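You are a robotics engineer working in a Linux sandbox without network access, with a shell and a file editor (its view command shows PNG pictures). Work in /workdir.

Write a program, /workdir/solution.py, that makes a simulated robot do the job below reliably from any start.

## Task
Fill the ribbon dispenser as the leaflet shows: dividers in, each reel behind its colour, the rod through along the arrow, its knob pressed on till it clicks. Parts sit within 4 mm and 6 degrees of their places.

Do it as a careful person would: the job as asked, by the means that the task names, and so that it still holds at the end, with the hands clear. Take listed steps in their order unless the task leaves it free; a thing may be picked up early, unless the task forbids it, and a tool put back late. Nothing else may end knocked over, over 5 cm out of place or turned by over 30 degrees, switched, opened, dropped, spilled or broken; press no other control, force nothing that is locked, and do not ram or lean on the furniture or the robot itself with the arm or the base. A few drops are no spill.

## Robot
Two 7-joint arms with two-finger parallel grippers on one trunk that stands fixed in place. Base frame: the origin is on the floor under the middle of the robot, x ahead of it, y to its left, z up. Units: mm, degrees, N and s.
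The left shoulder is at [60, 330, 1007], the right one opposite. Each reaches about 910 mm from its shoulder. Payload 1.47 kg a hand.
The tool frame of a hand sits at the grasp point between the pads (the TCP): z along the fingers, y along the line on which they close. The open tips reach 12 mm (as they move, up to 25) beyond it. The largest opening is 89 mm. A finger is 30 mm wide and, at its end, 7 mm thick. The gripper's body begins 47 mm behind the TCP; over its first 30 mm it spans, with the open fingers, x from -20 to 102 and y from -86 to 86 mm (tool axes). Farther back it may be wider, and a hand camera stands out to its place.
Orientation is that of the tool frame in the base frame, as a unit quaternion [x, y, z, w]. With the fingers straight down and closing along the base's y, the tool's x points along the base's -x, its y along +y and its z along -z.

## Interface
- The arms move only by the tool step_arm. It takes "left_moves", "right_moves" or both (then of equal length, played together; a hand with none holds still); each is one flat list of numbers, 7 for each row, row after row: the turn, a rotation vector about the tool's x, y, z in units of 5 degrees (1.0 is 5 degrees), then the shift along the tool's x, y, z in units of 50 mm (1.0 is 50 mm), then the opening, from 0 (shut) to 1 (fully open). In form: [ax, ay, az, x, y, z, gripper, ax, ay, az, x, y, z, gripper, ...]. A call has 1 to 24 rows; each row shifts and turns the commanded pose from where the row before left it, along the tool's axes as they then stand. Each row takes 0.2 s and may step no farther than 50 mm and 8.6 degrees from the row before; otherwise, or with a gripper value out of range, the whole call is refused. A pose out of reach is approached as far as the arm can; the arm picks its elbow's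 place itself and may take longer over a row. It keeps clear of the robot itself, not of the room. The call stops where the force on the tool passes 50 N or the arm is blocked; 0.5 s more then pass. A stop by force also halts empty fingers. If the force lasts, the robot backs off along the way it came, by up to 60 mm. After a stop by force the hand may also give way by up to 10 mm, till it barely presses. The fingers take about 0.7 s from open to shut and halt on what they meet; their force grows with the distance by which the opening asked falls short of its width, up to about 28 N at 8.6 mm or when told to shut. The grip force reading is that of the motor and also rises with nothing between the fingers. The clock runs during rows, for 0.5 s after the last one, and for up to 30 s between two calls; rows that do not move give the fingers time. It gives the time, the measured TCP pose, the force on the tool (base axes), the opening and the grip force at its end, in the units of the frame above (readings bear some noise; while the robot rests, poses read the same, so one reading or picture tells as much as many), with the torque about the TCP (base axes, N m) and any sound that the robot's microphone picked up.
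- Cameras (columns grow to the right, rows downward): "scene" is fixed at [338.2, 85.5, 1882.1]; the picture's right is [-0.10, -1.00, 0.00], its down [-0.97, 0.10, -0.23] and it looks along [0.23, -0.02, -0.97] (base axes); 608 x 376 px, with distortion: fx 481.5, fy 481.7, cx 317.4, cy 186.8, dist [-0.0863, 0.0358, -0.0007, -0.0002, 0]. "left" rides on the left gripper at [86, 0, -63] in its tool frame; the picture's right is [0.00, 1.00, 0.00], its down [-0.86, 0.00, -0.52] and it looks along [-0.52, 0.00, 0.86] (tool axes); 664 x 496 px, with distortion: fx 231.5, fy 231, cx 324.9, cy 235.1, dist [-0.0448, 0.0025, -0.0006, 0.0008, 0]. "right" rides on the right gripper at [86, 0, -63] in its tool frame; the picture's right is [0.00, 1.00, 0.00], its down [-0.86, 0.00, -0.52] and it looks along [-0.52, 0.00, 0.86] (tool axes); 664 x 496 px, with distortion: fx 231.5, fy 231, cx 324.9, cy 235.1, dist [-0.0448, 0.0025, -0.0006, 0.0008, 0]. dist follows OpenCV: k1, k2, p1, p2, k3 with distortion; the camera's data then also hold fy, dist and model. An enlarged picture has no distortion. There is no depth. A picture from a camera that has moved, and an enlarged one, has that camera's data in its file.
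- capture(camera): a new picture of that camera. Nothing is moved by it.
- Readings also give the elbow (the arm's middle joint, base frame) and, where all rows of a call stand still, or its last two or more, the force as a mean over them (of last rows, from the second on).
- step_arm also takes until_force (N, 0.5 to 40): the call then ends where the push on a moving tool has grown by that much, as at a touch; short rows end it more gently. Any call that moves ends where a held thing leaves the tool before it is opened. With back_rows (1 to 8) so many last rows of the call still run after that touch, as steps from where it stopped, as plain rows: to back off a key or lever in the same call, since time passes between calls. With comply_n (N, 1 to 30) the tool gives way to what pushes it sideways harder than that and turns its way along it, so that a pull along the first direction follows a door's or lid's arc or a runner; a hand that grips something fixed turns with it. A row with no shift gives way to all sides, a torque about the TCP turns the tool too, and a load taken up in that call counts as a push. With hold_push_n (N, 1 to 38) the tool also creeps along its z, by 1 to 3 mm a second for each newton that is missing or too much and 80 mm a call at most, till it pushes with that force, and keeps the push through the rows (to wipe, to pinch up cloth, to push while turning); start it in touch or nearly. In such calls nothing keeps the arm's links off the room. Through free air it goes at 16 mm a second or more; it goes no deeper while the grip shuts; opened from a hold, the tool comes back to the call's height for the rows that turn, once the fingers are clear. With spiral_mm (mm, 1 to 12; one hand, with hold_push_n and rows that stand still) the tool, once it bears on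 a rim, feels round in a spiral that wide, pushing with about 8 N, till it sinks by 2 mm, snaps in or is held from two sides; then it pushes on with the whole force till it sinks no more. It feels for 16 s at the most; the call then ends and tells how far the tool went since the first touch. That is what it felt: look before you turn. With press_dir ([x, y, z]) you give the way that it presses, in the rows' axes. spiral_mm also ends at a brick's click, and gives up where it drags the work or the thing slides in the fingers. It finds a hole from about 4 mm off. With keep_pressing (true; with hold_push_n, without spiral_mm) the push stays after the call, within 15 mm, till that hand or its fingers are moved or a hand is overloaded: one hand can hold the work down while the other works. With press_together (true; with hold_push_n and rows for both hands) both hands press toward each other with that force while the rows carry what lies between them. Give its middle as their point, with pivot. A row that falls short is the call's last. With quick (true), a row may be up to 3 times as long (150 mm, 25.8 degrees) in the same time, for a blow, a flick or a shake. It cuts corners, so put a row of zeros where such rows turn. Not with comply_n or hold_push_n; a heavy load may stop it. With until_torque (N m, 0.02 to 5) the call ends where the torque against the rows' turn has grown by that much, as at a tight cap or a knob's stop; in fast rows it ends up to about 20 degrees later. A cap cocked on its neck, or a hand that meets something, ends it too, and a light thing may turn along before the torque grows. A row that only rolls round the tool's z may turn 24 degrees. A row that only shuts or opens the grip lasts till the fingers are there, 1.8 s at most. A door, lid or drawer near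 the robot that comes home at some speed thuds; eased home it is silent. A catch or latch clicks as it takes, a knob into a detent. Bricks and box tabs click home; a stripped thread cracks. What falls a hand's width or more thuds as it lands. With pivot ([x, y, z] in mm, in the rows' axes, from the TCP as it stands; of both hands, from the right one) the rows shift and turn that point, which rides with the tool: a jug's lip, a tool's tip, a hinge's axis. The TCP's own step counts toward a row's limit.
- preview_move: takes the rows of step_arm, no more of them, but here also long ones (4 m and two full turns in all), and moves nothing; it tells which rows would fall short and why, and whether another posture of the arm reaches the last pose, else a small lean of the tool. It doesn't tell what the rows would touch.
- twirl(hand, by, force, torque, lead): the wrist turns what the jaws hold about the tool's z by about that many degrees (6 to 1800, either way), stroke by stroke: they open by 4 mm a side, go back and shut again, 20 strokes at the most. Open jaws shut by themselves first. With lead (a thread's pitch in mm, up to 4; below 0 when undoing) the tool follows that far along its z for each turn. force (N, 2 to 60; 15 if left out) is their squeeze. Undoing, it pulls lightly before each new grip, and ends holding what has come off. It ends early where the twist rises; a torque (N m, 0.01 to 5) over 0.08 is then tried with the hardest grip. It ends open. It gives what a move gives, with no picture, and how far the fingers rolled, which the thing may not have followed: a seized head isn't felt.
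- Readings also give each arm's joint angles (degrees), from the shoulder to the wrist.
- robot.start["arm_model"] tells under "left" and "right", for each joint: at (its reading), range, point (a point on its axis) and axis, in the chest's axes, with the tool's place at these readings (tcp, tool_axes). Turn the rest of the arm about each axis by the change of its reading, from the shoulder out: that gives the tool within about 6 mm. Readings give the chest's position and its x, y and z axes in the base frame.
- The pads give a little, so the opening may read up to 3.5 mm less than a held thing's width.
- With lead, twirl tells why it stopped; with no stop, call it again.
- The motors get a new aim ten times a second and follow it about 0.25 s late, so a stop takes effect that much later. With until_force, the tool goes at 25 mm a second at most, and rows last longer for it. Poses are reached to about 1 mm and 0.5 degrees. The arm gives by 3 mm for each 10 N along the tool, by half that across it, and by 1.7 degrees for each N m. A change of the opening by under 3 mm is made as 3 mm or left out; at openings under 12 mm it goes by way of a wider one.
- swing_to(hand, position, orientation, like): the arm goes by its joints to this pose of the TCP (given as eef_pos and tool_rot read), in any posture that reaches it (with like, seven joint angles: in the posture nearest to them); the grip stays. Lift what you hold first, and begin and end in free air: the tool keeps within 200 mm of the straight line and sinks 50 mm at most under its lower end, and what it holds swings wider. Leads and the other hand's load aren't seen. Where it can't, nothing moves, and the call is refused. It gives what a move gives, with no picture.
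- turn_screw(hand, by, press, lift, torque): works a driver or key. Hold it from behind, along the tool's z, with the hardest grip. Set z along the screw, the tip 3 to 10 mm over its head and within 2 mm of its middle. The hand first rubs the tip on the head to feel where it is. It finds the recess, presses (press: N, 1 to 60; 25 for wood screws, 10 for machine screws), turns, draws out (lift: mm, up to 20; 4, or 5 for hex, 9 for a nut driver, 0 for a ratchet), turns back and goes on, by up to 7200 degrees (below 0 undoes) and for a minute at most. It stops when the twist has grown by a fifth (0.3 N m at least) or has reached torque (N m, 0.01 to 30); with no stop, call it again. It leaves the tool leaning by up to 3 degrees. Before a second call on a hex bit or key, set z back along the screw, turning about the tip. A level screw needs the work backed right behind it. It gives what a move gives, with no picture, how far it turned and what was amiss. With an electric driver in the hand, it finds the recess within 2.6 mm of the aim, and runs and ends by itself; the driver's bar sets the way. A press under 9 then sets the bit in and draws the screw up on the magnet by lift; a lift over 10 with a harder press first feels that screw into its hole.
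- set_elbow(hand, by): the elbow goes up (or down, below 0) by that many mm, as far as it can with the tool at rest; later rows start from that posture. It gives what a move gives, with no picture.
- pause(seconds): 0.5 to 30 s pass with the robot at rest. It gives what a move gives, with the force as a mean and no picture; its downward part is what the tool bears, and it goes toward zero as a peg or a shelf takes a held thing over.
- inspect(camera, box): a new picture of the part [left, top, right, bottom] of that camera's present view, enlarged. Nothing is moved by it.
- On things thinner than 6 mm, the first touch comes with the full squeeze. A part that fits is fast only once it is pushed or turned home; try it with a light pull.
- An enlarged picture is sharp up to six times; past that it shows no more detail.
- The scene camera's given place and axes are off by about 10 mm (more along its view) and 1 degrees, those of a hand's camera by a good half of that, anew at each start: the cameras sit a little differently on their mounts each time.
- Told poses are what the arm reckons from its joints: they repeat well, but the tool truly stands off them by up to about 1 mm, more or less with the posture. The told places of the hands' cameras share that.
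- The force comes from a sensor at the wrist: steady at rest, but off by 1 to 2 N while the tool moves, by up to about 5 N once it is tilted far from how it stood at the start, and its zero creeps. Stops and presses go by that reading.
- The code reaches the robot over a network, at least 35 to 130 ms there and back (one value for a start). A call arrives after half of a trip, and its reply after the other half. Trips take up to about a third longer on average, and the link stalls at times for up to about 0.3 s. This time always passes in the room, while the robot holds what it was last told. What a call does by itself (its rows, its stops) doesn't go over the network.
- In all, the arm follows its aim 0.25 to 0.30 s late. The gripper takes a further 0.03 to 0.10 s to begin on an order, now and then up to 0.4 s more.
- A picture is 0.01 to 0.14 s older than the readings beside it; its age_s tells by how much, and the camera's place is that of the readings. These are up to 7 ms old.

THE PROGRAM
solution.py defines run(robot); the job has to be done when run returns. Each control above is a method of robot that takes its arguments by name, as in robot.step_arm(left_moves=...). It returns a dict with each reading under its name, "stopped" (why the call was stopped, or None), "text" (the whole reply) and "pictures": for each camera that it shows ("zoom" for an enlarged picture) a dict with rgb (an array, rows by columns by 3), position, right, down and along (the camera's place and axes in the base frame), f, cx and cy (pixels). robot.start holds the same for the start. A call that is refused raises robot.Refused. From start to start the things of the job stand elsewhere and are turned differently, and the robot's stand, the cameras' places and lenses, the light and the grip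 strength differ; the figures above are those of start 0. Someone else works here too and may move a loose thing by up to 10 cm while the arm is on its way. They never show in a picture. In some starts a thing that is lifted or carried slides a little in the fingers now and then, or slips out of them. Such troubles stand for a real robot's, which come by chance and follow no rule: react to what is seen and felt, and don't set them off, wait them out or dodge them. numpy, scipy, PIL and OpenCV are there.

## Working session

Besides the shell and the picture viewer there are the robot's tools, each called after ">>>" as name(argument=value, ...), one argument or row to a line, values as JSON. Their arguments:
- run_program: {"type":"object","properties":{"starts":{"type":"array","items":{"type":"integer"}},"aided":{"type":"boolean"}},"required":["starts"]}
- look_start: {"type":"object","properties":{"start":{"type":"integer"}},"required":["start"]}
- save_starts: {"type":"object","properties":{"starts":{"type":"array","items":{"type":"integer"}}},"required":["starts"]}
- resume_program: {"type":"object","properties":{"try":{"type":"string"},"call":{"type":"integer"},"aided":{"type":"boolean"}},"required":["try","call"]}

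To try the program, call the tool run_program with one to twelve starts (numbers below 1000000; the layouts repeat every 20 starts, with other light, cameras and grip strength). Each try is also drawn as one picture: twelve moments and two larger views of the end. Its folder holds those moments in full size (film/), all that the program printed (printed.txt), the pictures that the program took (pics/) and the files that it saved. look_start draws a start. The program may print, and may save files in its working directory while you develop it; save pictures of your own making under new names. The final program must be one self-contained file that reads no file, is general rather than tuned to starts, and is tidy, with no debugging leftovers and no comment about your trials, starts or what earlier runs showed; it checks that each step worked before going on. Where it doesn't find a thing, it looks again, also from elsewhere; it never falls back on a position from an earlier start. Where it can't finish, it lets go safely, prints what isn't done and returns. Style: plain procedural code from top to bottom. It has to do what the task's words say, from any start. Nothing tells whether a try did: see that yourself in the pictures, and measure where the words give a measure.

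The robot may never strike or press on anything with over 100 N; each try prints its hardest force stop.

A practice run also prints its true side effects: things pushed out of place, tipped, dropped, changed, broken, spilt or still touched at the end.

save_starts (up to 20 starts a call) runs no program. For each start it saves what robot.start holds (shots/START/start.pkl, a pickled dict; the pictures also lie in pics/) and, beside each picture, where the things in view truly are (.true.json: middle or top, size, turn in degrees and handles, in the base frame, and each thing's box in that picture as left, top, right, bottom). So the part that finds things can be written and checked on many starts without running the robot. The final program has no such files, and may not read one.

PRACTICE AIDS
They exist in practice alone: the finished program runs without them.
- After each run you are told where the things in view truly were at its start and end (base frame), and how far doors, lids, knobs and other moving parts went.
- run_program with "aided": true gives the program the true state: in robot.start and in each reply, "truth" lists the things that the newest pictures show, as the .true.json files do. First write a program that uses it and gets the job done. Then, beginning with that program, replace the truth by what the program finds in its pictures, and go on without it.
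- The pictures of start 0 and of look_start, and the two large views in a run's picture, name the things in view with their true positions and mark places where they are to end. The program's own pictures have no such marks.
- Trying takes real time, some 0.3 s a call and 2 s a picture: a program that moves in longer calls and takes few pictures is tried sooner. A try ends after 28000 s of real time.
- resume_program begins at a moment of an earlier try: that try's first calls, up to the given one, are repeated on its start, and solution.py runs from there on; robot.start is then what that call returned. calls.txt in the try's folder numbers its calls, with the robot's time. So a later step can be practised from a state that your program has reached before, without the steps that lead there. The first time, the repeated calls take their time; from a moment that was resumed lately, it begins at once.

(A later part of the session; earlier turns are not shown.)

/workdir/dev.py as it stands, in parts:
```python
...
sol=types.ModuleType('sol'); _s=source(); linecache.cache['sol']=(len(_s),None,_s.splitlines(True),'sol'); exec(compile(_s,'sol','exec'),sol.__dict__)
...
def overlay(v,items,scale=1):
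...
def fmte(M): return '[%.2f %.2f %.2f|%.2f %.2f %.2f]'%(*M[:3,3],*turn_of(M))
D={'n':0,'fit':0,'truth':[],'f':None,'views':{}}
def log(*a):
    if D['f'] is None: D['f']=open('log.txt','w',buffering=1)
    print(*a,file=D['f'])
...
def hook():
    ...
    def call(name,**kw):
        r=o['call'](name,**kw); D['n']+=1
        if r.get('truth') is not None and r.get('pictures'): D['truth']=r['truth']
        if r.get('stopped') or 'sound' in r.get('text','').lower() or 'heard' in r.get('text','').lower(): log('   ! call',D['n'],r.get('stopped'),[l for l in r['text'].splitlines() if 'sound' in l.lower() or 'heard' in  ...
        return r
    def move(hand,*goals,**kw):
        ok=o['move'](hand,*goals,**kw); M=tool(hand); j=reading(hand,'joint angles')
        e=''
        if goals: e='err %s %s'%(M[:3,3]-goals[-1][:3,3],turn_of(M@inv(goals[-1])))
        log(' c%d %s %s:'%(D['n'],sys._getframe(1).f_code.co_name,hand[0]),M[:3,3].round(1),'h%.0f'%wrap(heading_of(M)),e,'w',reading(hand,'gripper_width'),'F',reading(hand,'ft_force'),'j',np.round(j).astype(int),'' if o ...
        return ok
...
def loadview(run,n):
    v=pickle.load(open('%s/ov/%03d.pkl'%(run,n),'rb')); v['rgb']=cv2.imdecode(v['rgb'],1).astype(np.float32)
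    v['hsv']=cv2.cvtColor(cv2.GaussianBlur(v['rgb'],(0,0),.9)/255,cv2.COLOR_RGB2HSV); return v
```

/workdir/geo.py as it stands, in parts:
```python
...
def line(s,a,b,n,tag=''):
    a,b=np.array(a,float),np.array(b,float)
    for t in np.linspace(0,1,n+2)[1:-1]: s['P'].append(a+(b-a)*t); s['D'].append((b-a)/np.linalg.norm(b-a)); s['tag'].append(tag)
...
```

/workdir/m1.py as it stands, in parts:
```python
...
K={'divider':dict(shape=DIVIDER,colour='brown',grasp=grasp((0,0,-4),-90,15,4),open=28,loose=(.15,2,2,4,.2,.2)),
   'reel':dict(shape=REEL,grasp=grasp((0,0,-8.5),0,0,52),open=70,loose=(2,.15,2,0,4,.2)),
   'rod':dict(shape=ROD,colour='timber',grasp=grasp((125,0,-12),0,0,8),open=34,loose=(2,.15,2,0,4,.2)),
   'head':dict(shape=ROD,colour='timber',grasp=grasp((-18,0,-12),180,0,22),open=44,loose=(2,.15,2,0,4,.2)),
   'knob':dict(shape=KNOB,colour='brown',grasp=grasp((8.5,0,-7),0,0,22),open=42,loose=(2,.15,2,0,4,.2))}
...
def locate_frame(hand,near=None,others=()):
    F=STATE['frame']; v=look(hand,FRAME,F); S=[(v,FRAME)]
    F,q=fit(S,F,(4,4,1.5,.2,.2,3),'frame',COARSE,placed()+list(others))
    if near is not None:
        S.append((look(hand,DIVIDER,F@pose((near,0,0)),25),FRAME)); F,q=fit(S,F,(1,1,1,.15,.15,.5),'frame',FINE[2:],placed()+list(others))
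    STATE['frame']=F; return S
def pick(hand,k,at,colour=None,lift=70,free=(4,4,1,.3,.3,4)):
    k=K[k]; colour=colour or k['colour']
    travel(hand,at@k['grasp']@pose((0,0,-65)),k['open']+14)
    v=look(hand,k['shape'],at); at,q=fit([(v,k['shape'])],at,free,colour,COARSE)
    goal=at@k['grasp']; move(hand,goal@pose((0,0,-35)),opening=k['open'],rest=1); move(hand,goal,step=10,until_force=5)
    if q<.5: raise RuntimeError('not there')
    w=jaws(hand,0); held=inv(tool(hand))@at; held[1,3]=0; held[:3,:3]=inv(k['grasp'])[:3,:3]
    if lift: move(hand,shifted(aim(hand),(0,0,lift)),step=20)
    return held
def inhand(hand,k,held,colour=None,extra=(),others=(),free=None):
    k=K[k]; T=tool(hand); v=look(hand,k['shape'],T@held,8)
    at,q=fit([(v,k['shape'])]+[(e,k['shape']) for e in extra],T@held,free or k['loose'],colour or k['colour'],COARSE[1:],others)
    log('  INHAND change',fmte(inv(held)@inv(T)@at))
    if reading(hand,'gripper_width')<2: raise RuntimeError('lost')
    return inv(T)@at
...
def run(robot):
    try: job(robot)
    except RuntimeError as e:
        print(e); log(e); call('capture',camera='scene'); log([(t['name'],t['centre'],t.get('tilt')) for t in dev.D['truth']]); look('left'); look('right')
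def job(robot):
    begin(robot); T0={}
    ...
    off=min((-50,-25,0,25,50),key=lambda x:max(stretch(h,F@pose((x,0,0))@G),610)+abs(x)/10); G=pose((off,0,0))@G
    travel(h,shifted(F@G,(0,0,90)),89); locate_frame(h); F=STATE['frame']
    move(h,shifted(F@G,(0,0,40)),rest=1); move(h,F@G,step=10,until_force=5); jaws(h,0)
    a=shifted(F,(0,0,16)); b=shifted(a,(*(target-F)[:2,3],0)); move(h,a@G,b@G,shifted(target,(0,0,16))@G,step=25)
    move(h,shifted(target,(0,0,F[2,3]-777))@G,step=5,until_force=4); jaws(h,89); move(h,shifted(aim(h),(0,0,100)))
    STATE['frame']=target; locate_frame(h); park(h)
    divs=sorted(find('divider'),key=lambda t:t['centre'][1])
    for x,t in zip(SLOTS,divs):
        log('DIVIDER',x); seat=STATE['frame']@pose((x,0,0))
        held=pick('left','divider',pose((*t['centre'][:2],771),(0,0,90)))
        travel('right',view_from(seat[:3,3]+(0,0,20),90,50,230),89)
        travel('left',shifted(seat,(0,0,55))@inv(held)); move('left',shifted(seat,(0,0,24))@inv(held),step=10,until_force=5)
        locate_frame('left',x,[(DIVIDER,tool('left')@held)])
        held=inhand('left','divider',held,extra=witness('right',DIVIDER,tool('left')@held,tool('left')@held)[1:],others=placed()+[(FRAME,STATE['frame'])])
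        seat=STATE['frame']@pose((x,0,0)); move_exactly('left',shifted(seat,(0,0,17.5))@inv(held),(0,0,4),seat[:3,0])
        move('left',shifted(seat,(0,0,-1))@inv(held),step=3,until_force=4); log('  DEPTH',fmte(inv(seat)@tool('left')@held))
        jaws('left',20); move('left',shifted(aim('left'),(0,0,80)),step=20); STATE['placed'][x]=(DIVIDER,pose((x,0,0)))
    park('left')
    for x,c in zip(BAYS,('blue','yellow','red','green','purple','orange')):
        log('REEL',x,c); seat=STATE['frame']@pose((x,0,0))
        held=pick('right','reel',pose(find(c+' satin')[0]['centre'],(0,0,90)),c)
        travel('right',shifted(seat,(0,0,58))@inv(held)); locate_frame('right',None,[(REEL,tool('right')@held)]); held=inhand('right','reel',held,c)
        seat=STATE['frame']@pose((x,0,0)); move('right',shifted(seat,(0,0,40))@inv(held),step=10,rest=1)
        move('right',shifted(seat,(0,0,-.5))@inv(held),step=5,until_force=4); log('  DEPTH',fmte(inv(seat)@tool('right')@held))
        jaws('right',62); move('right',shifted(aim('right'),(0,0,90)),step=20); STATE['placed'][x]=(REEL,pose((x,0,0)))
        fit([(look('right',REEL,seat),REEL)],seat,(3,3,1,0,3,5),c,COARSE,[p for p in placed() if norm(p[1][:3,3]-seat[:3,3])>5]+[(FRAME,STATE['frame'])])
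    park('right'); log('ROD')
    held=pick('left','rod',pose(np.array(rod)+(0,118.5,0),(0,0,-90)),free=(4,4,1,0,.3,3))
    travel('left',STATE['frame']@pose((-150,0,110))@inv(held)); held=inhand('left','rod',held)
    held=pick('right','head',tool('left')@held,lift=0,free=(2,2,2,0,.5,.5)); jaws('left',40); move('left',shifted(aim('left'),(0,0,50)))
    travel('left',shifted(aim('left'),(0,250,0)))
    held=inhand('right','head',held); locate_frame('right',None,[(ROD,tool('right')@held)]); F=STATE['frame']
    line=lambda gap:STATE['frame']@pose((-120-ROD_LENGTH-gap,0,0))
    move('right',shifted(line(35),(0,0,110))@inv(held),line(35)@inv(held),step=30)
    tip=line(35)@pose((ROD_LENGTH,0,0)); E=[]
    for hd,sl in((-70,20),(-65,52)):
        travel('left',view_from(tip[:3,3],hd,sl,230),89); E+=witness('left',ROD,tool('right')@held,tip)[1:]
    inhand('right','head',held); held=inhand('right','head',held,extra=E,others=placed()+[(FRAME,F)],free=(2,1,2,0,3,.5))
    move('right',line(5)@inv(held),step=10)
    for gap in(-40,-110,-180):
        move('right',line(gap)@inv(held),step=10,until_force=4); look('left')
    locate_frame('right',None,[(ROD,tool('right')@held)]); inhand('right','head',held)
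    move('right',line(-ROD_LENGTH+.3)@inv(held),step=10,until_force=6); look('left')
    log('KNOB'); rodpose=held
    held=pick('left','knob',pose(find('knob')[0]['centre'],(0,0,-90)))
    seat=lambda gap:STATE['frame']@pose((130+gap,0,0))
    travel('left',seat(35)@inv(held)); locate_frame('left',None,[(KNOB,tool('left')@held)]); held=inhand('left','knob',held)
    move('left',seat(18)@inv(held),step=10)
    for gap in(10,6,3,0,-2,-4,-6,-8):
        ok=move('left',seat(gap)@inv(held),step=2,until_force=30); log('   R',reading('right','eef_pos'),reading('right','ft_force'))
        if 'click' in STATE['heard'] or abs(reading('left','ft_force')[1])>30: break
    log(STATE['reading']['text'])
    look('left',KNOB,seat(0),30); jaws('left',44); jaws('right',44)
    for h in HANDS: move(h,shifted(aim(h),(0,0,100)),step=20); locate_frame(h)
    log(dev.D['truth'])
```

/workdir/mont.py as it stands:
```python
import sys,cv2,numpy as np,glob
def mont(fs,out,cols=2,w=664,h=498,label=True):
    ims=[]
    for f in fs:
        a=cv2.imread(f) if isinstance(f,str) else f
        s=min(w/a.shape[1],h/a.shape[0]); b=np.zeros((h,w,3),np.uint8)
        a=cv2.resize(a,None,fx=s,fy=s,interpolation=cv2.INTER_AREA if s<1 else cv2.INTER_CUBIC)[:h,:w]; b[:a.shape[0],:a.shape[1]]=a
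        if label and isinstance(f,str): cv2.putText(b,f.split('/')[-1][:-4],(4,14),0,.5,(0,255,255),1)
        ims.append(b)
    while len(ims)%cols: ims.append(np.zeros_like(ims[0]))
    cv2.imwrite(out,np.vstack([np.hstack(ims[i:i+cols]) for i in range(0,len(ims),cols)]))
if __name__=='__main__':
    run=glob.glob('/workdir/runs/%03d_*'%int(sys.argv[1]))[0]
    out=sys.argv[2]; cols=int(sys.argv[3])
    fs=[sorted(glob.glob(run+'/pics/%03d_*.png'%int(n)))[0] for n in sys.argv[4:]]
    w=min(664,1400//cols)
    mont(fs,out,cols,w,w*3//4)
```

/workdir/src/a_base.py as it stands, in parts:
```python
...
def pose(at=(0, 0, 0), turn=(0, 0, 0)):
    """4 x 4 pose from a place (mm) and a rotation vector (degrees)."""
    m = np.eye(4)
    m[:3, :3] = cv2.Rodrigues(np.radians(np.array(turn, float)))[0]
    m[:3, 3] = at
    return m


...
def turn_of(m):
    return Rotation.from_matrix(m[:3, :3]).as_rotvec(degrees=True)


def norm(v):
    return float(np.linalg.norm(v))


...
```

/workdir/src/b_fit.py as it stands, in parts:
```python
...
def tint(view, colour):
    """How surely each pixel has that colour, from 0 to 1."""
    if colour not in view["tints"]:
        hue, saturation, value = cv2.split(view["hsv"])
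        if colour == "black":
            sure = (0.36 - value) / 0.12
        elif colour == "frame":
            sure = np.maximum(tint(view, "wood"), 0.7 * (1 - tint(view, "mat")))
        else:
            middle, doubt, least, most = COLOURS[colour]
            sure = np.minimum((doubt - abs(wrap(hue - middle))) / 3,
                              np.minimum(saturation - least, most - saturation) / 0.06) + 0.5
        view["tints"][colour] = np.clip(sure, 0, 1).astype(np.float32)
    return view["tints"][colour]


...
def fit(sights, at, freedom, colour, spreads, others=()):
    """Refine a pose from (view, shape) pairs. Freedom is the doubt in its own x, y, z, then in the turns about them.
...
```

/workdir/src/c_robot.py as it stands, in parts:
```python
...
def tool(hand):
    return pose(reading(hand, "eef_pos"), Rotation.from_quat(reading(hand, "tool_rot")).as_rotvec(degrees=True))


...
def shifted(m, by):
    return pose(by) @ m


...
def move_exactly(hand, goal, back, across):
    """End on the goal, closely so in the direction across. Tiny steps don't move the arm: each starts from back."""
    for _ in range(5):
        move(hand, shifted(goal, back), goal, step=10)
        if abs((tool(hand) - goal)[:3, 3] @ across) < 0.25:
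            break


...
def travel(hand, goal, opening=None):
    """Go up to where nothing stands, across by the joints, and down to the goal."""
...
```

View /workdir/my/a.png

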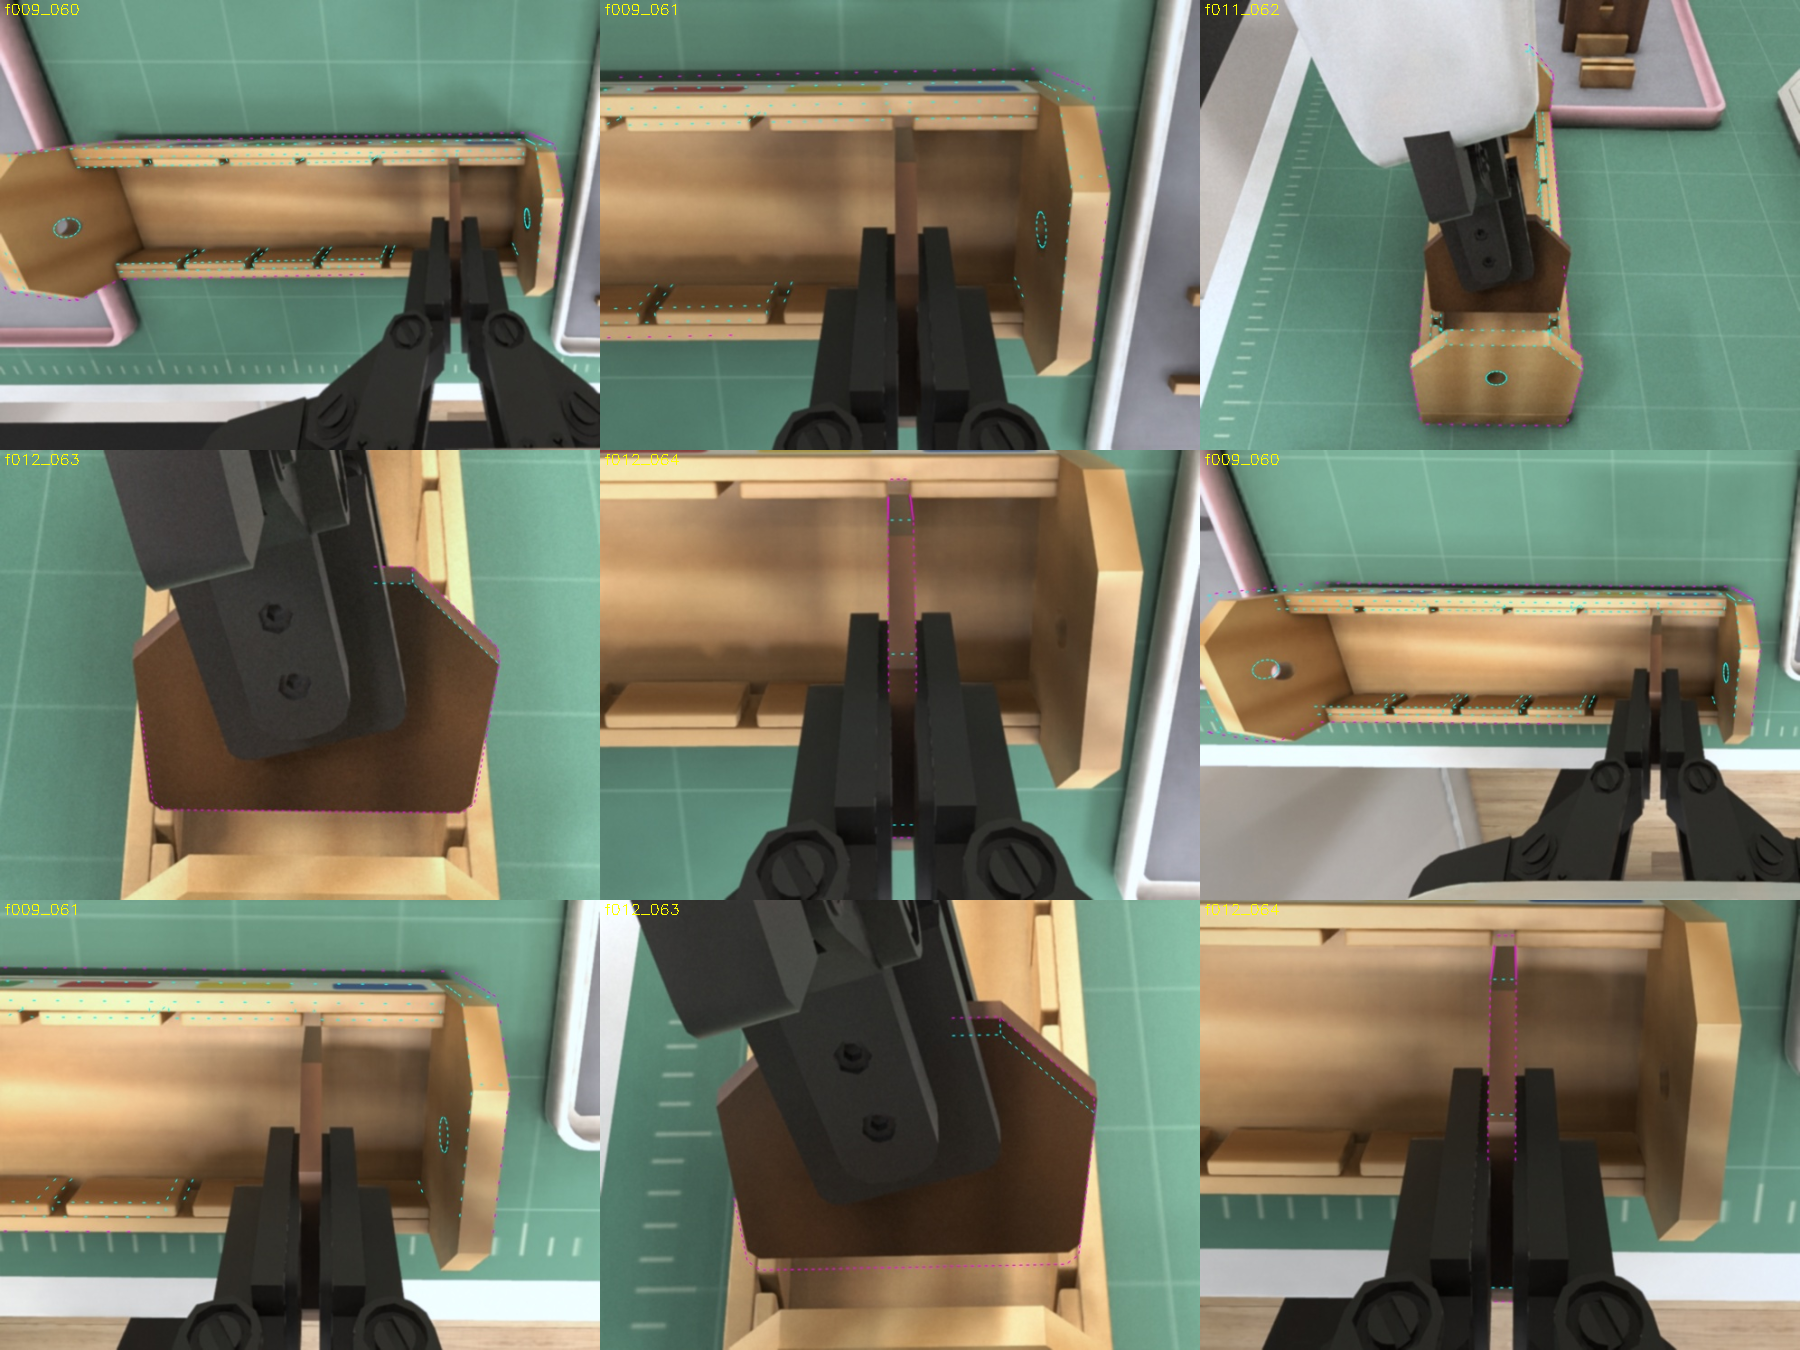

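```bash
cd /workdir && python3 -c "
from dev import *
for run,n,col,rows in (('runs/010_start1',61,300,range(60,125,4)),('runs/010_start7',61,300,range(60,125,4))):
  v=loadview(run,n); print(v['rgb'].shape)
  print([ (r,*[round(float(x),2) for x in v['hsv'][r,col]]) for r in rows])
"; grep -h 'FRAME' runs/010_start0/log.txt | cut -c1-160 | head -30
```

```text
(498, 664, 3)
[(60, 152.23, 0.3, 0.47), (64, 151.55, 0.3, 0.46), (68, 152.08, 0.3, 0.45), (72, 150.63, 0.29, 0.43), (76, 148.41, 0.28, 0.35), (80, 145.59, 0.3, 0.23), (84, 142.19, 0.29, 0.22), (88, 115.2, 0.16, 0.25), (92, 69.04, 0.13, 0.53), (96, 51.33, 0.51, 0.54), (100, 50.75, 0.48, 0.56), (104, 37.92, 0.39, 0.54), (108, 32.19, 0.38, 0.82), (112, 32.05, 0.36, 0.83), (116, 32.32, 0.35, 0.83), (120, 32.45, 0.35, 0.83), (124, 32.92, 0.37, 0.82)]
(498, 664, 3)
[(60, 148.59, 0.29, 0.57), (64, 147.98, 0.29, 0.57), (68, 147.39, 0.29, 0.56), (72, 147.97, 0.28, 0.53), (76, 146.61, 0.27, 0.44), (80, 138.8, 0.27, 0.25), (84, 115.24, 0.19, 0.26), (88, 84.9, 0.14, 0.6), (92, 55.51, 0.44, 0.58), (96, 53.32, 0.58, 0.6), (100, 45.7, 0.35, 0.58), (104, 39.19, 0.35, 0.88), (108, 47.05, 0.26, 0.94), (112, 48.48, 0.26, 0.94), (116, 48.27, 0.26, 0.94), (120, 46.18, 0.27, 0.94), (124, 34.65, 0.46, 0.83)]
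 fit5 locate_frame FRAME pics [35] q0.86 [580.5 -8.4 776.4|-0.0 0.0 153.2] moved [1.15 -1.23 0.37|-0.02 0.03 0.20] vs truth [-0.5  1.6  0.4] yaw 153.0 tilt 0
 fit6 locate_frame FRAME pics [43] q0.96 [574.2 26.8 776.1|0.0 0.0 90.0] moved [0.75 -0.16 0.13|0.00 0.00 -0.03] vs truth [0.2 1.8 0.1] yaw 90.0 tilt 0
 fit8 locate_frame FRAME pics [60] q0.50 [575.7 25.6 777.1|-0.0 0.0 90.9] moved [-1.15 -1.53 1.01|-0.02 0.02 0.92] vs truth [1.7 0.6 1.1] yaw 90.0 tilt 0
 fit9 locate_frame FRAME pics [60, 61] q0.49 [574.5 25.4 776.8|-0.0 0.0 90.2] moved [-0.17 1.18 -0.37|-0.01 0.02 -0.72] vs truth [0.5 0.4 0.8] yaw 90.0 tilt 0
 fit10 locate_frame FRAME pics [62] q0.91 [573.8 25.9 776.0|-0.0 -0.0 90.2] moved [0.54 0.69 -0.76|0.02 -0.07 0.01] vs truth [-0.2  0.9  0. ] yaw 90.0 tilt 0
 fit11 witness FRAME pics [62, 63] q0.94 [573.9 26.1 775.8|-0.0 -0.1 90.2] moved [0.20 -0.06 -0.22|-0.00 -0.04 -0.00] vs truth [-0.1  1.2 -0.2] yaw 90.0 tilt 0
 fit14 locate_frame FRAME pics [83] q0.56 [574.4 25.4 775.7|0.1 0.1 90.1] moved [-0.04 0.09 -1.05|0.10 0.09 -0.10] vs truth [ 0.4  0.3 -0.3] yaw 90.0 tilt 0
 fit15 locate_frame FRAME pics [83, 84] q0.56 [574.4 25.4 775.8|0.1 0.2 90.1] moved [0.05 0.05 0.05|0.06 0.03 0.01] vs truth [ 0.4  0.4 -0.2] yaw 90.0 tilt 0
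 fit16 locate_frame FRAME pics [85] q0.95 [573.9 26.0 775.8|0.1 0.1 90.2] moved [0.57 0.45 0.08|0.01 -0.07 0.09] vs truth [-0.1  1.  -0.2] yaw 90.0 tilt 0
 fit17 witness FRAME pics [85, 86] q0.96 [574.0 26.1 775.8|0.1 0.1 90.1] moved [0.13 -0.09 -0.07|-0.01 -0.05 -0.02] vs truth [-0.   1.1 -0.2] yaw 90.0 tilt 0
 fit20 locate_frame FRAME pics [107] q0.55 [574.2 25.4 775.8|0.2 0.1 90.1] moved [-0.06 0.14 0.08|0.06 -0.04 -0.02] vs truth [ 0.2  0.3 -0.2] yaw 90.0 tilt 0
 fit21 locate_frame FRAME pics [107, 108] q0.51 [574.2 25.4 775.9|0.2 0.1 90.1] moved [0.03 0.08 0.05|0.04 0.00 0.00] vs truth [ 0.1  0.4 -0.1] yaw 90.0 tilt 0
 fit22 locate_frame FRAME pics [109] q0.92 [574.2 26.0 775.7|0.2 0.1 90.1] moved [0.63 -0.01 -0.22|0.01 0.00 0.05] vs truth [ 0.1  1.  -0.3] yaw 90.0 tilt 0
 fit23 witness FRAME pics [109, 110] q0.93 [574.3 26.1 775.4|0.2 0.2 90.0] moved [0.06 -0.13 -0.24|-0.00 0.03 -0.06] vs truth [ 0.3  1.1 -0.6] yaw 90.0 tilt 0
 fit26 locate_frame FRAME pics [134] q0.60 [574.5 25.3 775.8|0.2 0.1 90.0] moved [-0.08 -0.32 -0.08|0.01 -0.06 -0.03] vs truth [ 0.4  0.3 -0.2] yaw 90.0 tilt 0
 fit27 locate_frame FRAME pics [134, 135] q0.61 [574.4 25.3 775.8|0.2 0.1 90.0] moved [-0.01 0.10 0.01|-0.00 -0.00 0.02] vs truth [ 0.3  0.3 -0.2] yaw 90.0 tilt
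 fit28 locate_frame FRAME pics [136] q0.95 [573.9 26.3 775.8|0.2 0.1 90.2] moved [1.05 0.46 -0.03|-0.00 0.00 0.14] vs truth [-0.1  1.3 -0.2] yaw 90.0 tilt 0
 fit29 witness FRAME pics [136, 137] q0.94 [574.0 26.4 775.6|0.2 0.1 90.1] moved [0.02 -0.09 -0.23|0.00 0.04 -0.06] vs truth [-0.   1.4 -0.4] yaw 90.0 tilt 0
 fit32 locate_frame FRAME pics [157] q0.53 [577.7 25.3 776.2|0.2 0.1 90.1] moved [-0.02 -3.35 0.37|-0.06 -0.02 0.01] vs truth [3.7 0.3 0.2] yaw 90.0 tilt 0
 fit33 locate_frame FRAME pics [157, 158] q0.50 [577.7 25.2 776.2|0.2 0.0 90.0] moved [-0.07 -0.02 -0.01|0.01 -0.02 -0.01] vs truth [3.7 0.2 0.2] yaw 90.0 tilt 
 fit34 locate_frame FRAME pics [159] q0.96 [574.1 26.3 776.2|0.2 0.1 90.1] moved [1.12 3.68 0.03|0.01 0.06 0.06] vs truth [0.  1.3 0.2] yaw 90.0 tilt 0
 fit35 witness FRAME pics [159, 160] q0.94 [574.1 26.3 775.9|0.2 0.2 90.0] moved [-0.05 -0.07 -0.28|0.00 0.08 -0.06] vs truth [ 0.1  1.2 -0.1] yaw 90.0 tilt 0
 fit38 locate_frame FRAME pics [180] q0.98 [574.2 27.0 776.2|0.2 0.1 90.2] moved [1.81 3.53 -0.00|0.00 0.03 0.11] vs truth [-0.8  2.   0.2] yaw 90.0 tilt 0
 fit42 locate_frame FRAME pics [198] q0.98 [574.6 26.6 776.5|0.2 0.1 90.1] moved [-0.44 -0.40 0.29|-0.00 0.06 -0.06] vs truth [-0.4  1.6  0.5] yaw 90.0 tilt 0
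 fit46 locate_frame FRAME pics [216] q1.00 [574.6 26.6 776.6|0.2 0.2 90.0] moved [0.05 0.01 0.17|-0.01 0.03 -0.10] vs truth [-0.4  1.6  0.6] yaw 90.0 tilt 0
 fit50 locate_frame FRAME pics [234] q0.99 [574.3 26.4 776.7|0.2 0.1 90.1] moved [-0.28 0.33 0.02|-0.00 -0.04 0.15] vs truth [-0.8  1.3  0.7] yaw 90.0 tilt 0
 fit54 locate_frame FRAME pics [252] q0.89 [574.6 26.3 776.3|0.2 0.0 90.1] moved [-0.02 -0.36 -0.37|-0.00 -0.07 -0.04] vs truth [-0.4  1.3  0.3] yaw 90.0 tilt 0
 fit58 locate_frame FRAME pics [270] q0.82 [574.3 26.5 776.5|0.2 0.0 90.0] moved [0.18 0.32 0.20|-0.01 -0.03 -0.14] vs truth [-0.7  1.5  0.5] yaw 90.0 tilt 0
 fit65 locate_frame FRAME pics [302] q0.89 [575.1 27.0 776.6|0.1 -0.1 90.0] moved [0.45 -0.78 0.10|-0.03 -0.10 0.03] vs truth [0.1 2.  0.6] yaw 90.0 tilt 0
 fit66 locate_frame FRAME pics [306] q0.99 [574.5 25.9 776.3|0.1 -0.1 90.0] moved [-1.07 0.58 -0.28|-0.00 0.03 0.04] vs truth [-0.5  0.9  0.3] yaw 90.0 tilt 0
```

```bash
cd /workdir && cat > ft.py <<'EOF'
import re,sys
from dev import *
COARSE=(5,3,2,1.3,.8,.5,.3,.25); FINE=(2,1.3,.8,.5,.3,.25,.2)
def cases():
    for s,lim in ((0,400),(1,112),(7,110)):
        run='runs/010_start%d'%s
        for l in open(run+'/log.txt'):
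            m=re.match(r' fit(\d+) (locate_frame|witness) FRAME pics (\[.*?\])',l)
            if not m: continue
            pics=eval(m.group(3))
            if pics[-1]>lim: continue
            V=[loadview(run,n) for n in pics]
            T=[t for t in V[0]['truth'] if 'frame' in t['name']]
            if not T: continue
            F=pose((*T[0]['centre'][:2],776),(0,0,T[0]['yaw']))
            O=[]
            for t in V[0]['truth']:
                if 'divider' in t['name'] and t['tilt']<5: O.append((DIVIDER,pose(np.array(t['centre'])+(0,0,3),(0,0,90))))
                if 'satin' in t['name']: O.append((REEL,pose(t['centre'],(0,0,90))))
            yield s,pics,V,F,[o for o in O if abs(o[1][1,3]-F[1,3])<125]
if __name__=='__main__':
    rng=np.random.default_rng(0)
    for s,pics,V,F,O in cases():
        if V[0]['hand']=='right' and 55<pics[0]<170: continue
        R=[]
        for k in range(5):
            F0=F@pose(rng.normal(size=3)*(2.5,2.5,.5),(0,0,rng.normal()*1))
            M,q=sol.fit([(v,FRAME) for v in V],F0,(4,4,.5,.1,.1,3),'frame',COARSE,O)
            e=inv(F)@M; R.append([*e[:3,3],turn_of(e)[2],q])
        R=np.array(R); print(s,pics,V[0]['hand'][0],'mean',R.mean(0),'sd',R.std(0))
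EOF
python3 - <<'EOF'
import re
p='/workdir/src/b_fit.py'; s=open(p).read()
s=s.replace('''sure = np.maximum(tint(view, "wood"), 0.7 * (1 - tint(view, "mat")))''','''sure = np.maximum(tint(view, "wood"), 0.7 * (1 - tint(view, "mat")) * (1 - tint(view, "black")))''')
open(p,'w').write(s)
EOF
python3 ft.py
```

```text
0 [35] r mean [ 0.15 -1.25  0.31  0.2   0.8 ] sd [1.99 0.02 0.1  0.   0.12]
0 [43] r mean [ 1.74 -0.17  0.08 -0.03  0.96] sd [0.01 0.   0.06 0.   0.  ]
0 [60] l mean [ 0.2  -0.28  0.2   0.02  0.89] sd [0.03 0.02 0.09 0.01 0.01]
0 [60, 61] l mean [ 0.25 -0.26  0.34  0.01  0.93] sd [0.02 0.01 0.07 0.   0.01]
0 [83] l mean [ 0.22 -0.47 -0.28  0.02  0.78] sd [0.02 0.01 0.06 0.   0.01]
0 [83, 84] l mean [ 0.28 -0.44 -0.07 -0.    0.85] sd [0.03 0.02 0.08 0.   0.  ]
0 [107] l mean [ 0.15 -0.27 -0.19  0.01  0.76] sd [0.01 0.01 0.04 0.   0.  ]
0 [107, 108] l mean [ 0.23 -0.22 -0.02  0.02  0.81] sd [0.02 0.01 0.05 0.   0.01]
0 [134] l mean [ 0.21 -0.5  -0.13  0.    0.83] sd [0.01 0.01 0.04 0.   0.  ]
0 [134, 135] l mean [ 0.24 -0.39 -0.14  0.04  0.88] sd [0.01 0.   0.03 0.   0.  ]
0 [157] l mean [ 0.25 -0.56  0.25  0.04  0.91] sd [0.01 0.01 0.03 0.   0.  ]
0 [157, 158] l mean [ 0.17 -0.46  0.24  0.07  0.94] sd [0.03 0.01 0.06 0.01 0.01]
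0 [180] r mean [2.03 0.86 0.19 0.17 0.98] sd [0.06 0.   0.08 0.   0.  ]
0 [198] r mean [-0.08  0.45  0.32  0.08  0.98] sd [1.85 0.02 0.24 0.02 0.  ]
0 [216] r mean [ 0.35  0.46  0.24 -0.01  0.96] sd [2.42 0.   0.06 0.   0.05]
0 [234] r mean [1.38 0.8  0.39 0.13 1.  ] sd [0.01 0.   0.11 0.   0.  ]
0 [252] r mean [1.34 0.39 0.18 0.11 0.86] sd [0.02 0.01 0.1  0.01 0.  ]
0 [270] r mean [ 1.52  0.71  0.43 -0.04  0.79] sd [0.05 0.01 0.11 0.   0.  ]
0 [302] r mean [ 2.01 -0.11  0.36 -0.02  0.74] sd [0.2  0.05 0.24 0.01 0.02]
0 [306] l mean [0.89 0.5  0.17 0.04 0.98] sd [0.01 0.   0.16 0.01 0.  ]
0 [306, 307] l mean [ 0.95  0.54 -0.    0.01  0.98] sd [0.03 0.   0.2  0.01 0.01]
0 [311] l mean [ 0.69  0.08 -0.11 -0.13  0.85] sd [0.34 0.13 0.38 0.03 0.03]
0 [311, 312] l mean [ 0.6   0.03 -0.47 -0.26  0.79] sd [0.04 0.02 0.07 0.   0.  ]
0 [322] r mean [ 0.63 -0.65 -0.72  0.47  0.03] sd [2.39 2.92 0.75 0.72 0.05]
0 [337] l mean [-0.11  0.18 -0.18 -0.34  0.07] sd [1.76 2.66 0.41 0.78 0.06]
0 [352] l mean [-0.9   0.03  0.25 -0.23  0.89] sd [0.1  0.01 0.2  0.   0.01]
0 [354] r mean [ 1.77  0.17  0.72 -0.07  0.88] sd [0.09 0.   0.14 0.   0.  ]
1 [35] l mean [ 0.56  0.56  0.23 -0.36  0.95] sd [0.02 0.   0.07 0.   0.  ]
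1 [43] l mean [-0.7   0.83  0.36  0.15  0.97] sd [0.01 0.   0.07 0.   0.  ]
1 [60] l mean [-1.08  0.64  0.05  0.17  0.96] sd [0.07 0.05 0.18 0.   0.01]
1 [60, 61] l mean [-0.97  0.6   0.38  0.15  0.97] sd [0.01 0.01 0.02 0.   0.  ]
1 [85] l mean [-0.61  0.95 -0.09 -0.44  0.84] sd [0.02 0.01 0.05 0.   0.  ]
1 [85, 86] l mean [-0.61  1.01  0.02 -0.47  0.89] sd [0.01 0.01 0.05 0.   0.  ]
1 [109] l mean [-0.64  1.   -0.02  0.39  0.85] sd [0.   0.01 0.06 0.   0.  ]
1 [109, 110] l mean [-0.6   1.07  0.08  0.4   0.88] sd [0.01 0.01 0.05 0.   0.  ]
7 [35] r mean [-0.61 -0.18  0.79  0.32  0.82] sd [0.02 0.   0.11 0.   0.  ]
7 [43] r mean [-0.66  0.66  0.63  0.07  0.98] sd [0.01 0.   0.07 0.   0.  ]
7 [60] l mean [ 0.12  1.02 -0.8   0.18  0.93] sd [0.08 0.06 0.3  0.   0.04]
7 [60, 61] l mean [ 0.02  1.08 -0.88  0.15  0.96] sd [0.01 0.01 0.03 0.   0.  ]
7 [83] l mean [ 0.14  0.98 -0.71  0.24  0.89] sd [0.02 0.01 0.04 0.   0.  ]
7 [83, 84] l mean [ 0.14  1.04 -0.65  0.23  0.92] sd [0.01 0.   0.02 0.   0.  ]
7 [107] l mean [ 0.19  0.87 -1.07  0.3   0.91] sd [0.   0.   0.01 0.   0.  ]
7 [107, 108] l mean [ 0.25  0.95 -0.99  0.32  0.92] sd [0.02 0.01 0.03 0.   0.  ]
```

```bash
cd /workdir && cat > ft2.py <<'EOF'
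from ft import *
rng=np.random.default_rng(0); L=[]
for s,pics,V,F,O in cases():
    if s==0 and pics[0] in (35,198,216):
        R=[]
        for k in range(12):
            F0=F@pose(rng.normal(size=3)*(2.5,2.5,.5),(0,0,rng.normal()*1))
            M,q=sol.fit([(v,FRAME) for v in V],F0,(4,4,.5,.1,.1,3),'frame',COARSE,O)
            R.append((abs((inv(F)@M)[0,3]-1.3),M,q,(inv(F)@F0)[0,3]))
        R.sort(key=lambda r:r[0]); print([(round(r[0],1),round(r[2],2),round(r[3],1)) for r in R])
        for r in (R[0],R[-1]):
            n='my/t%d.jpg'%len(L); cv2.imwrite(n,overlay(V[0],[(FRAME,r[1],O)])); L.append(n)
mont(L,'my/a.png',2,664,498)
EOF
python3 ft2.py
```

```text
[(np.float64(0.1), 0.87, np.float64(0.7)), (np.float64(0.1), 0.87, np.float64(-3.1)), (np.float64(0.1), 0.87, np.float64(-1.3)), (np.float64(0.2), 0.86, np.float64(-1.6)), (np.float64(0.2), 0.86, np.float64(0.3)), (np.float64(0.2), 0.86, np.float64(-1.4)), (np.float64(0.2), 0.86, np.float64(-0.4)), (np.float64(0.2), 0.86, np.float64(-0.3)), (np.float64(0.2), 0.86, np.float64(2.3)), (np.float64(0.2), 0.86, np.float64(-1.8)), (np.float64(0.2), 0.86, np.float64(-1.1)), (np.float64(5.1), 0.56, np.float64(-5.8))]
[(np.float64(0.6), 0.98, np.float64(0.8)), (np.float64(0.6), 0.98, np.float64(2.5)), (np.float64(0.6), 0.98, np.float64(-0.0)), (np.float64(0.6), 0.98, np.float64(0.5)), (np.float64(0.7), 0.98, np.float64(1.6)), (np.float64(0.7), 0.98, np.float64(1.1)), (np.float64(1.0), 1.0, np.float64(4.5)), (np.float64(1.8), 1.0, np.float64(-1.1)), (np.float64(1.9), 1.0, np.float64(-1.7)), (np.float64(1.9), 1.0, np.float64(-1.1)), (np.float64(2.0), 1.0, np.float64(-1.9)), (np.float64(3.9), 1.0, np.float64(-3.2))]
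[(np.float64(0.2), 0.98, np.float64(-0.3)), (np.float64(0.2), 0.98, np.float64(-1.4)), (np.float64(0.3), 0.98, np.float64(0.4)), (np.float64(0.3), 1.0, np.float64(3.5)), (np.float64(0.3), 0.98, np.float64(2.2)), (np.float64(0.3), 0.98, np.float64(1.3)), (np.float64(0.3), 0.98, np.float64(0.9)), (np.float64(0.3), 0.98, np.float64(2.0)), (np.float64(0.3), 0.98, np.float64(0.8)), (np.float64(0.3), 0.98, np.float64(-0.2)), (np.float64(0.4), 0.98, np.float64(3.6)), (np.float64(2.6), 0.86, np.float64(-5.6))]
```

View /workdir/my/a.png

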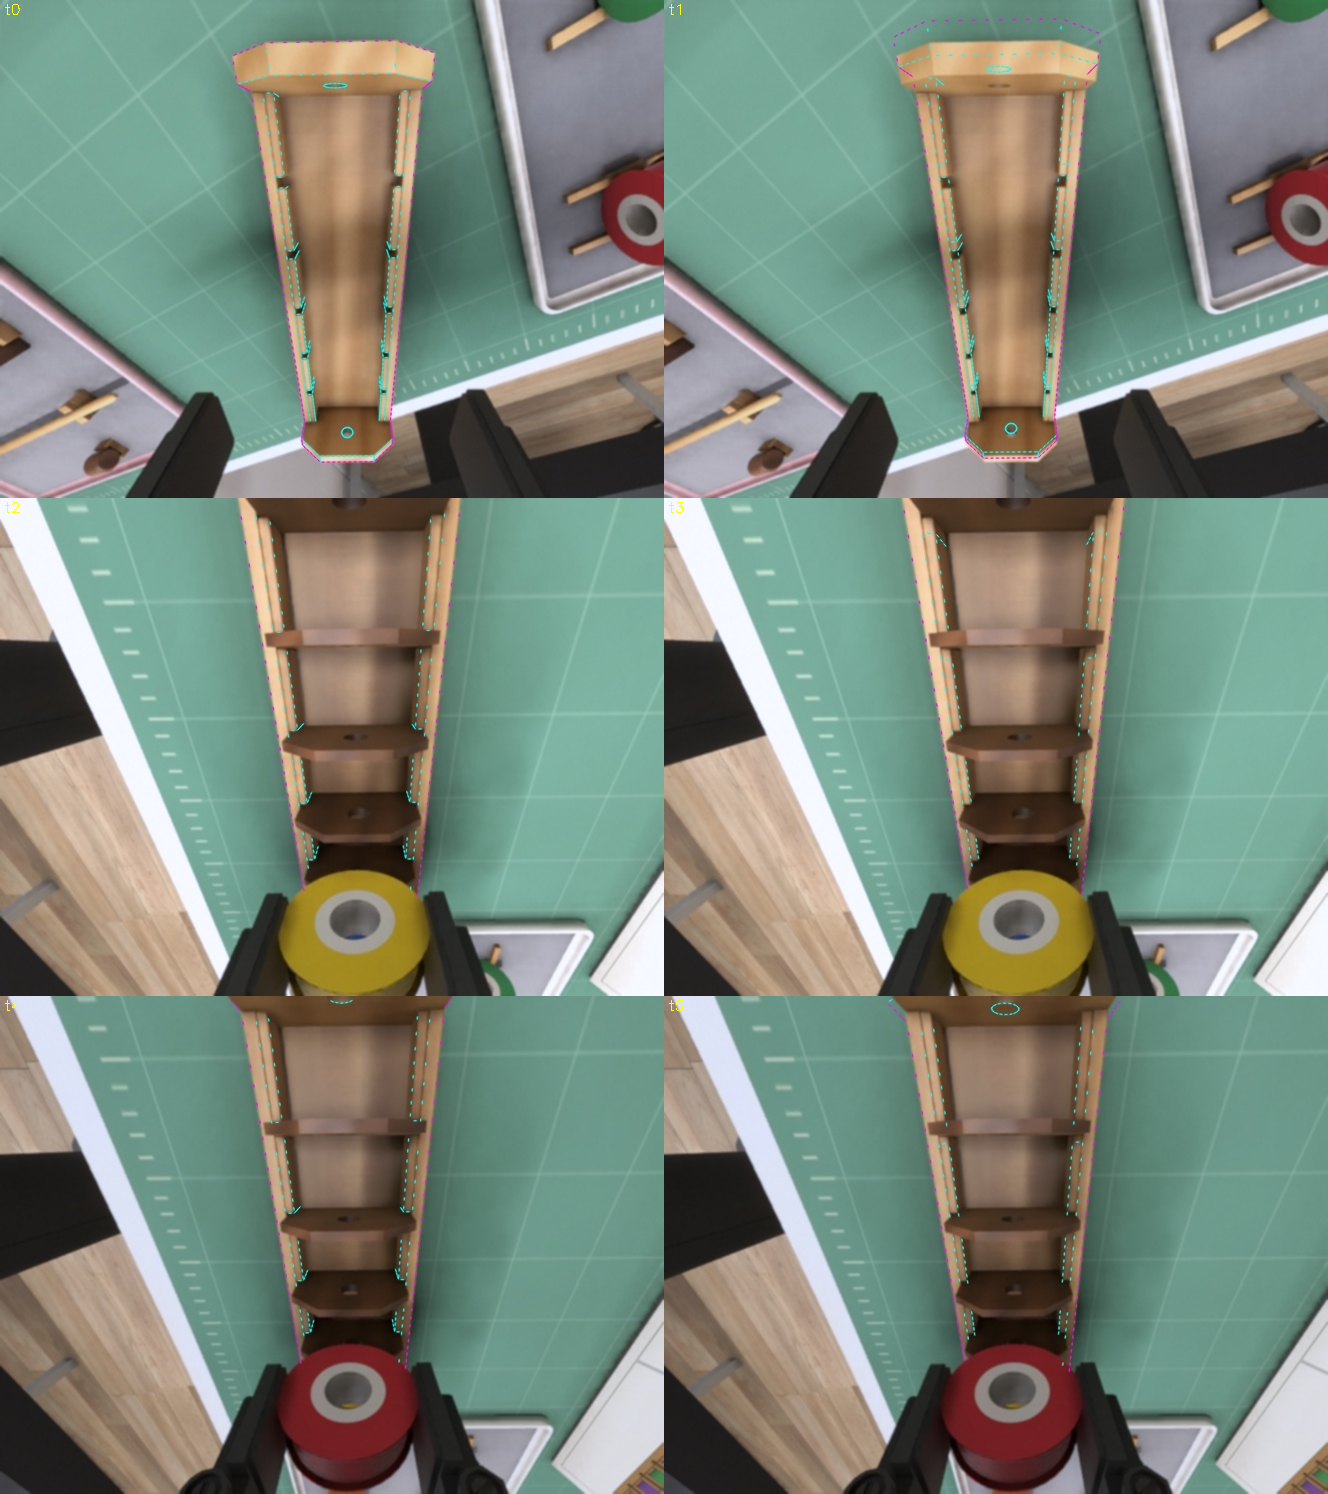

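```bash
cd /workdir && python3 - <<'EOF'
s=open('m1.py').read()
s=s.replace("""seat=STATE['frame']@pose((x,0,0)); move_exactly('left',shifted(seat,(0,0,17.5))@inv(held),(0,0,4),seat[:3,0])
        move('left',shifted(seat,(0,0,-1))@inv(held),step=3,until_force=4); log('  DEPTH',fmte(inv(seat)@tool('left')@held))
""","""seat=STATE['frame']@pose((x,0,0))
        for dx in (0,.7,-.7,1.4,-1.4):
            move('left',seat@pose((dx,0,19))@inv(held),step=5,rest=1)
            move('left',seat@pose((dx,0,-1))@inv(held),step=3,until_force=3); d=inv(seat)@tool('left')@held; log('  DEPTH',dx,fmte(d))
            if d[2,3]<3: break
        else: raise RuntimeError('divider stuck')
""")
s=s.replace("""log('  DEPTH',fmte(inv(seat)@tool('right')@held))
""","""d=inv(seat)@tool('right')@held; log('  DEPTH',fmte(d))
        if d[2,3]>3: raise RuntimeError('reel stuck')
""")
s=s.replace("""travel('right',shifted(seat,(0,0,58))@inv(held)); locate_frame('right',None,[(REEL,tool('right')@held)]); held=inhand('right','reel',held,c)
""","""travel('right',STATE['frame']@pose((20,0,160))@inv(held)); locate_frame('right',None,[(REEL,tool('right')@held)]); move('right',STATE['frame']@pose((x,0,58))@inv(held)); held=inhand('right','reel',held,c)
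""")
s=s.replace("""    travel('left',seat(35)@inv(held)); locate_frame('left',None,[(KNOB,tool('left')@held)]); held=inhand('left','knob',held)
""","""    travel('left',STATE['frame']@pose((50,0,140))@inv(held)); locate_frame('left',None,[(KNOB,tool('left')@held)])
    move('left',shifted(seat(35),(0,0,100))@inv(held),seat(35)@inv(held),step=30); held=inhand('left','knob',held)
""")
s=s.replace("for gap in(10,6,3,0,-2,-4,-6,-8):","for gap in(6,0,-4,-8,-12,-16,-20,-24,-28,-32,-36,-40):")
s=s.replace("if q<.5: raise","if q<.5: log(dev.D['truth']); raise")
s=s.replace("FRAME,F); S=[(v,FRAME)]\n    F,q=fit(S,F,(4,4,1.5,.2,.2,3)","FRAME,F); S=[(v,FRAME)]\n    F,q=fit(S,F,(4,4,1,.1,.1,3)")
s=s.replace("    STATE['frame']=F; return S","    STATE['frame']=F\n    if q<.4 and 'rodin' not in STATE: raise RuntimeError('frame lost')\n    return S")
s=s.replace("    move('right',line(5)@inv(held),step=10)\n","    move('right',line(5)@inv(held),step=10); STATE['rodin']=1\n")
s=s.replace("    locate_frame('right',None,[(ROD,tool('right')@held)]); inhand('right','head',held)\n","")
s=s.replace("    log(STATE['reading']['text'])\n","")
s=s.replace("log(dev.D['truth'])\n","log([(t['name'],t['centre'],t.get('tilt')) for t in dev.D['truth']])\n")
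open('m1.py','w').write(s)
s=open('dev.py').read()
s=s.replace("""D['truth']=r['truth']
""","""
            D['truth']=r['truth']; K=D.setdefault('known',[])
            for t in r['truth']:
                same=[k for k in K if k[0]==t['name']]; c=np.array(t['centre']); row=[t['name'],c,t.get('yaw'),t.get('tilt')]
                k=min(same,key=lambda k:norm(k[1]-c)) if same else None
                if k is None or norm(k[1]-c)>4:
                    if k is not None and 'divider' not in t['name']: K[:]=[u for u in K if u is not k]
                    K.append(row); log('   TRUE',D['n'],t['name'],t['centre'],t.get('yaw'),t.get('tilt'),'new' if k is None else 'was %s'%k[1])
""")
open('dev.py','w').write(s)
EOF
cp m1.py solution.py; grep -n "TRUE" -B6 dev.py | head -20
```

```text
30-            D['truth']=r['truth']; K=D.setdefault('known',[])
31-            for t in r['truth']:
32-                same=[k for k in K if k[0]==t['name']]; c=np.array(t['centre']); row=[t['name'],c,t.get('yaw'),t.get('tilt')]
33-                k=min(same,key=lambda k:norm(k[1]-c)) if same else None
34-                if k is None or norm(k[1]-c)>4:
35-                    if k is not None and 'divider' not in t['name']: K[:]=[u for u in K if u is not k]
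36:                    K.append(row); log('   TRUE',D['n'],t['name'],t['centre'],t.get('yaw'),t.get('tilt'),'new' if k is None else 'was %s'%k[1])
```

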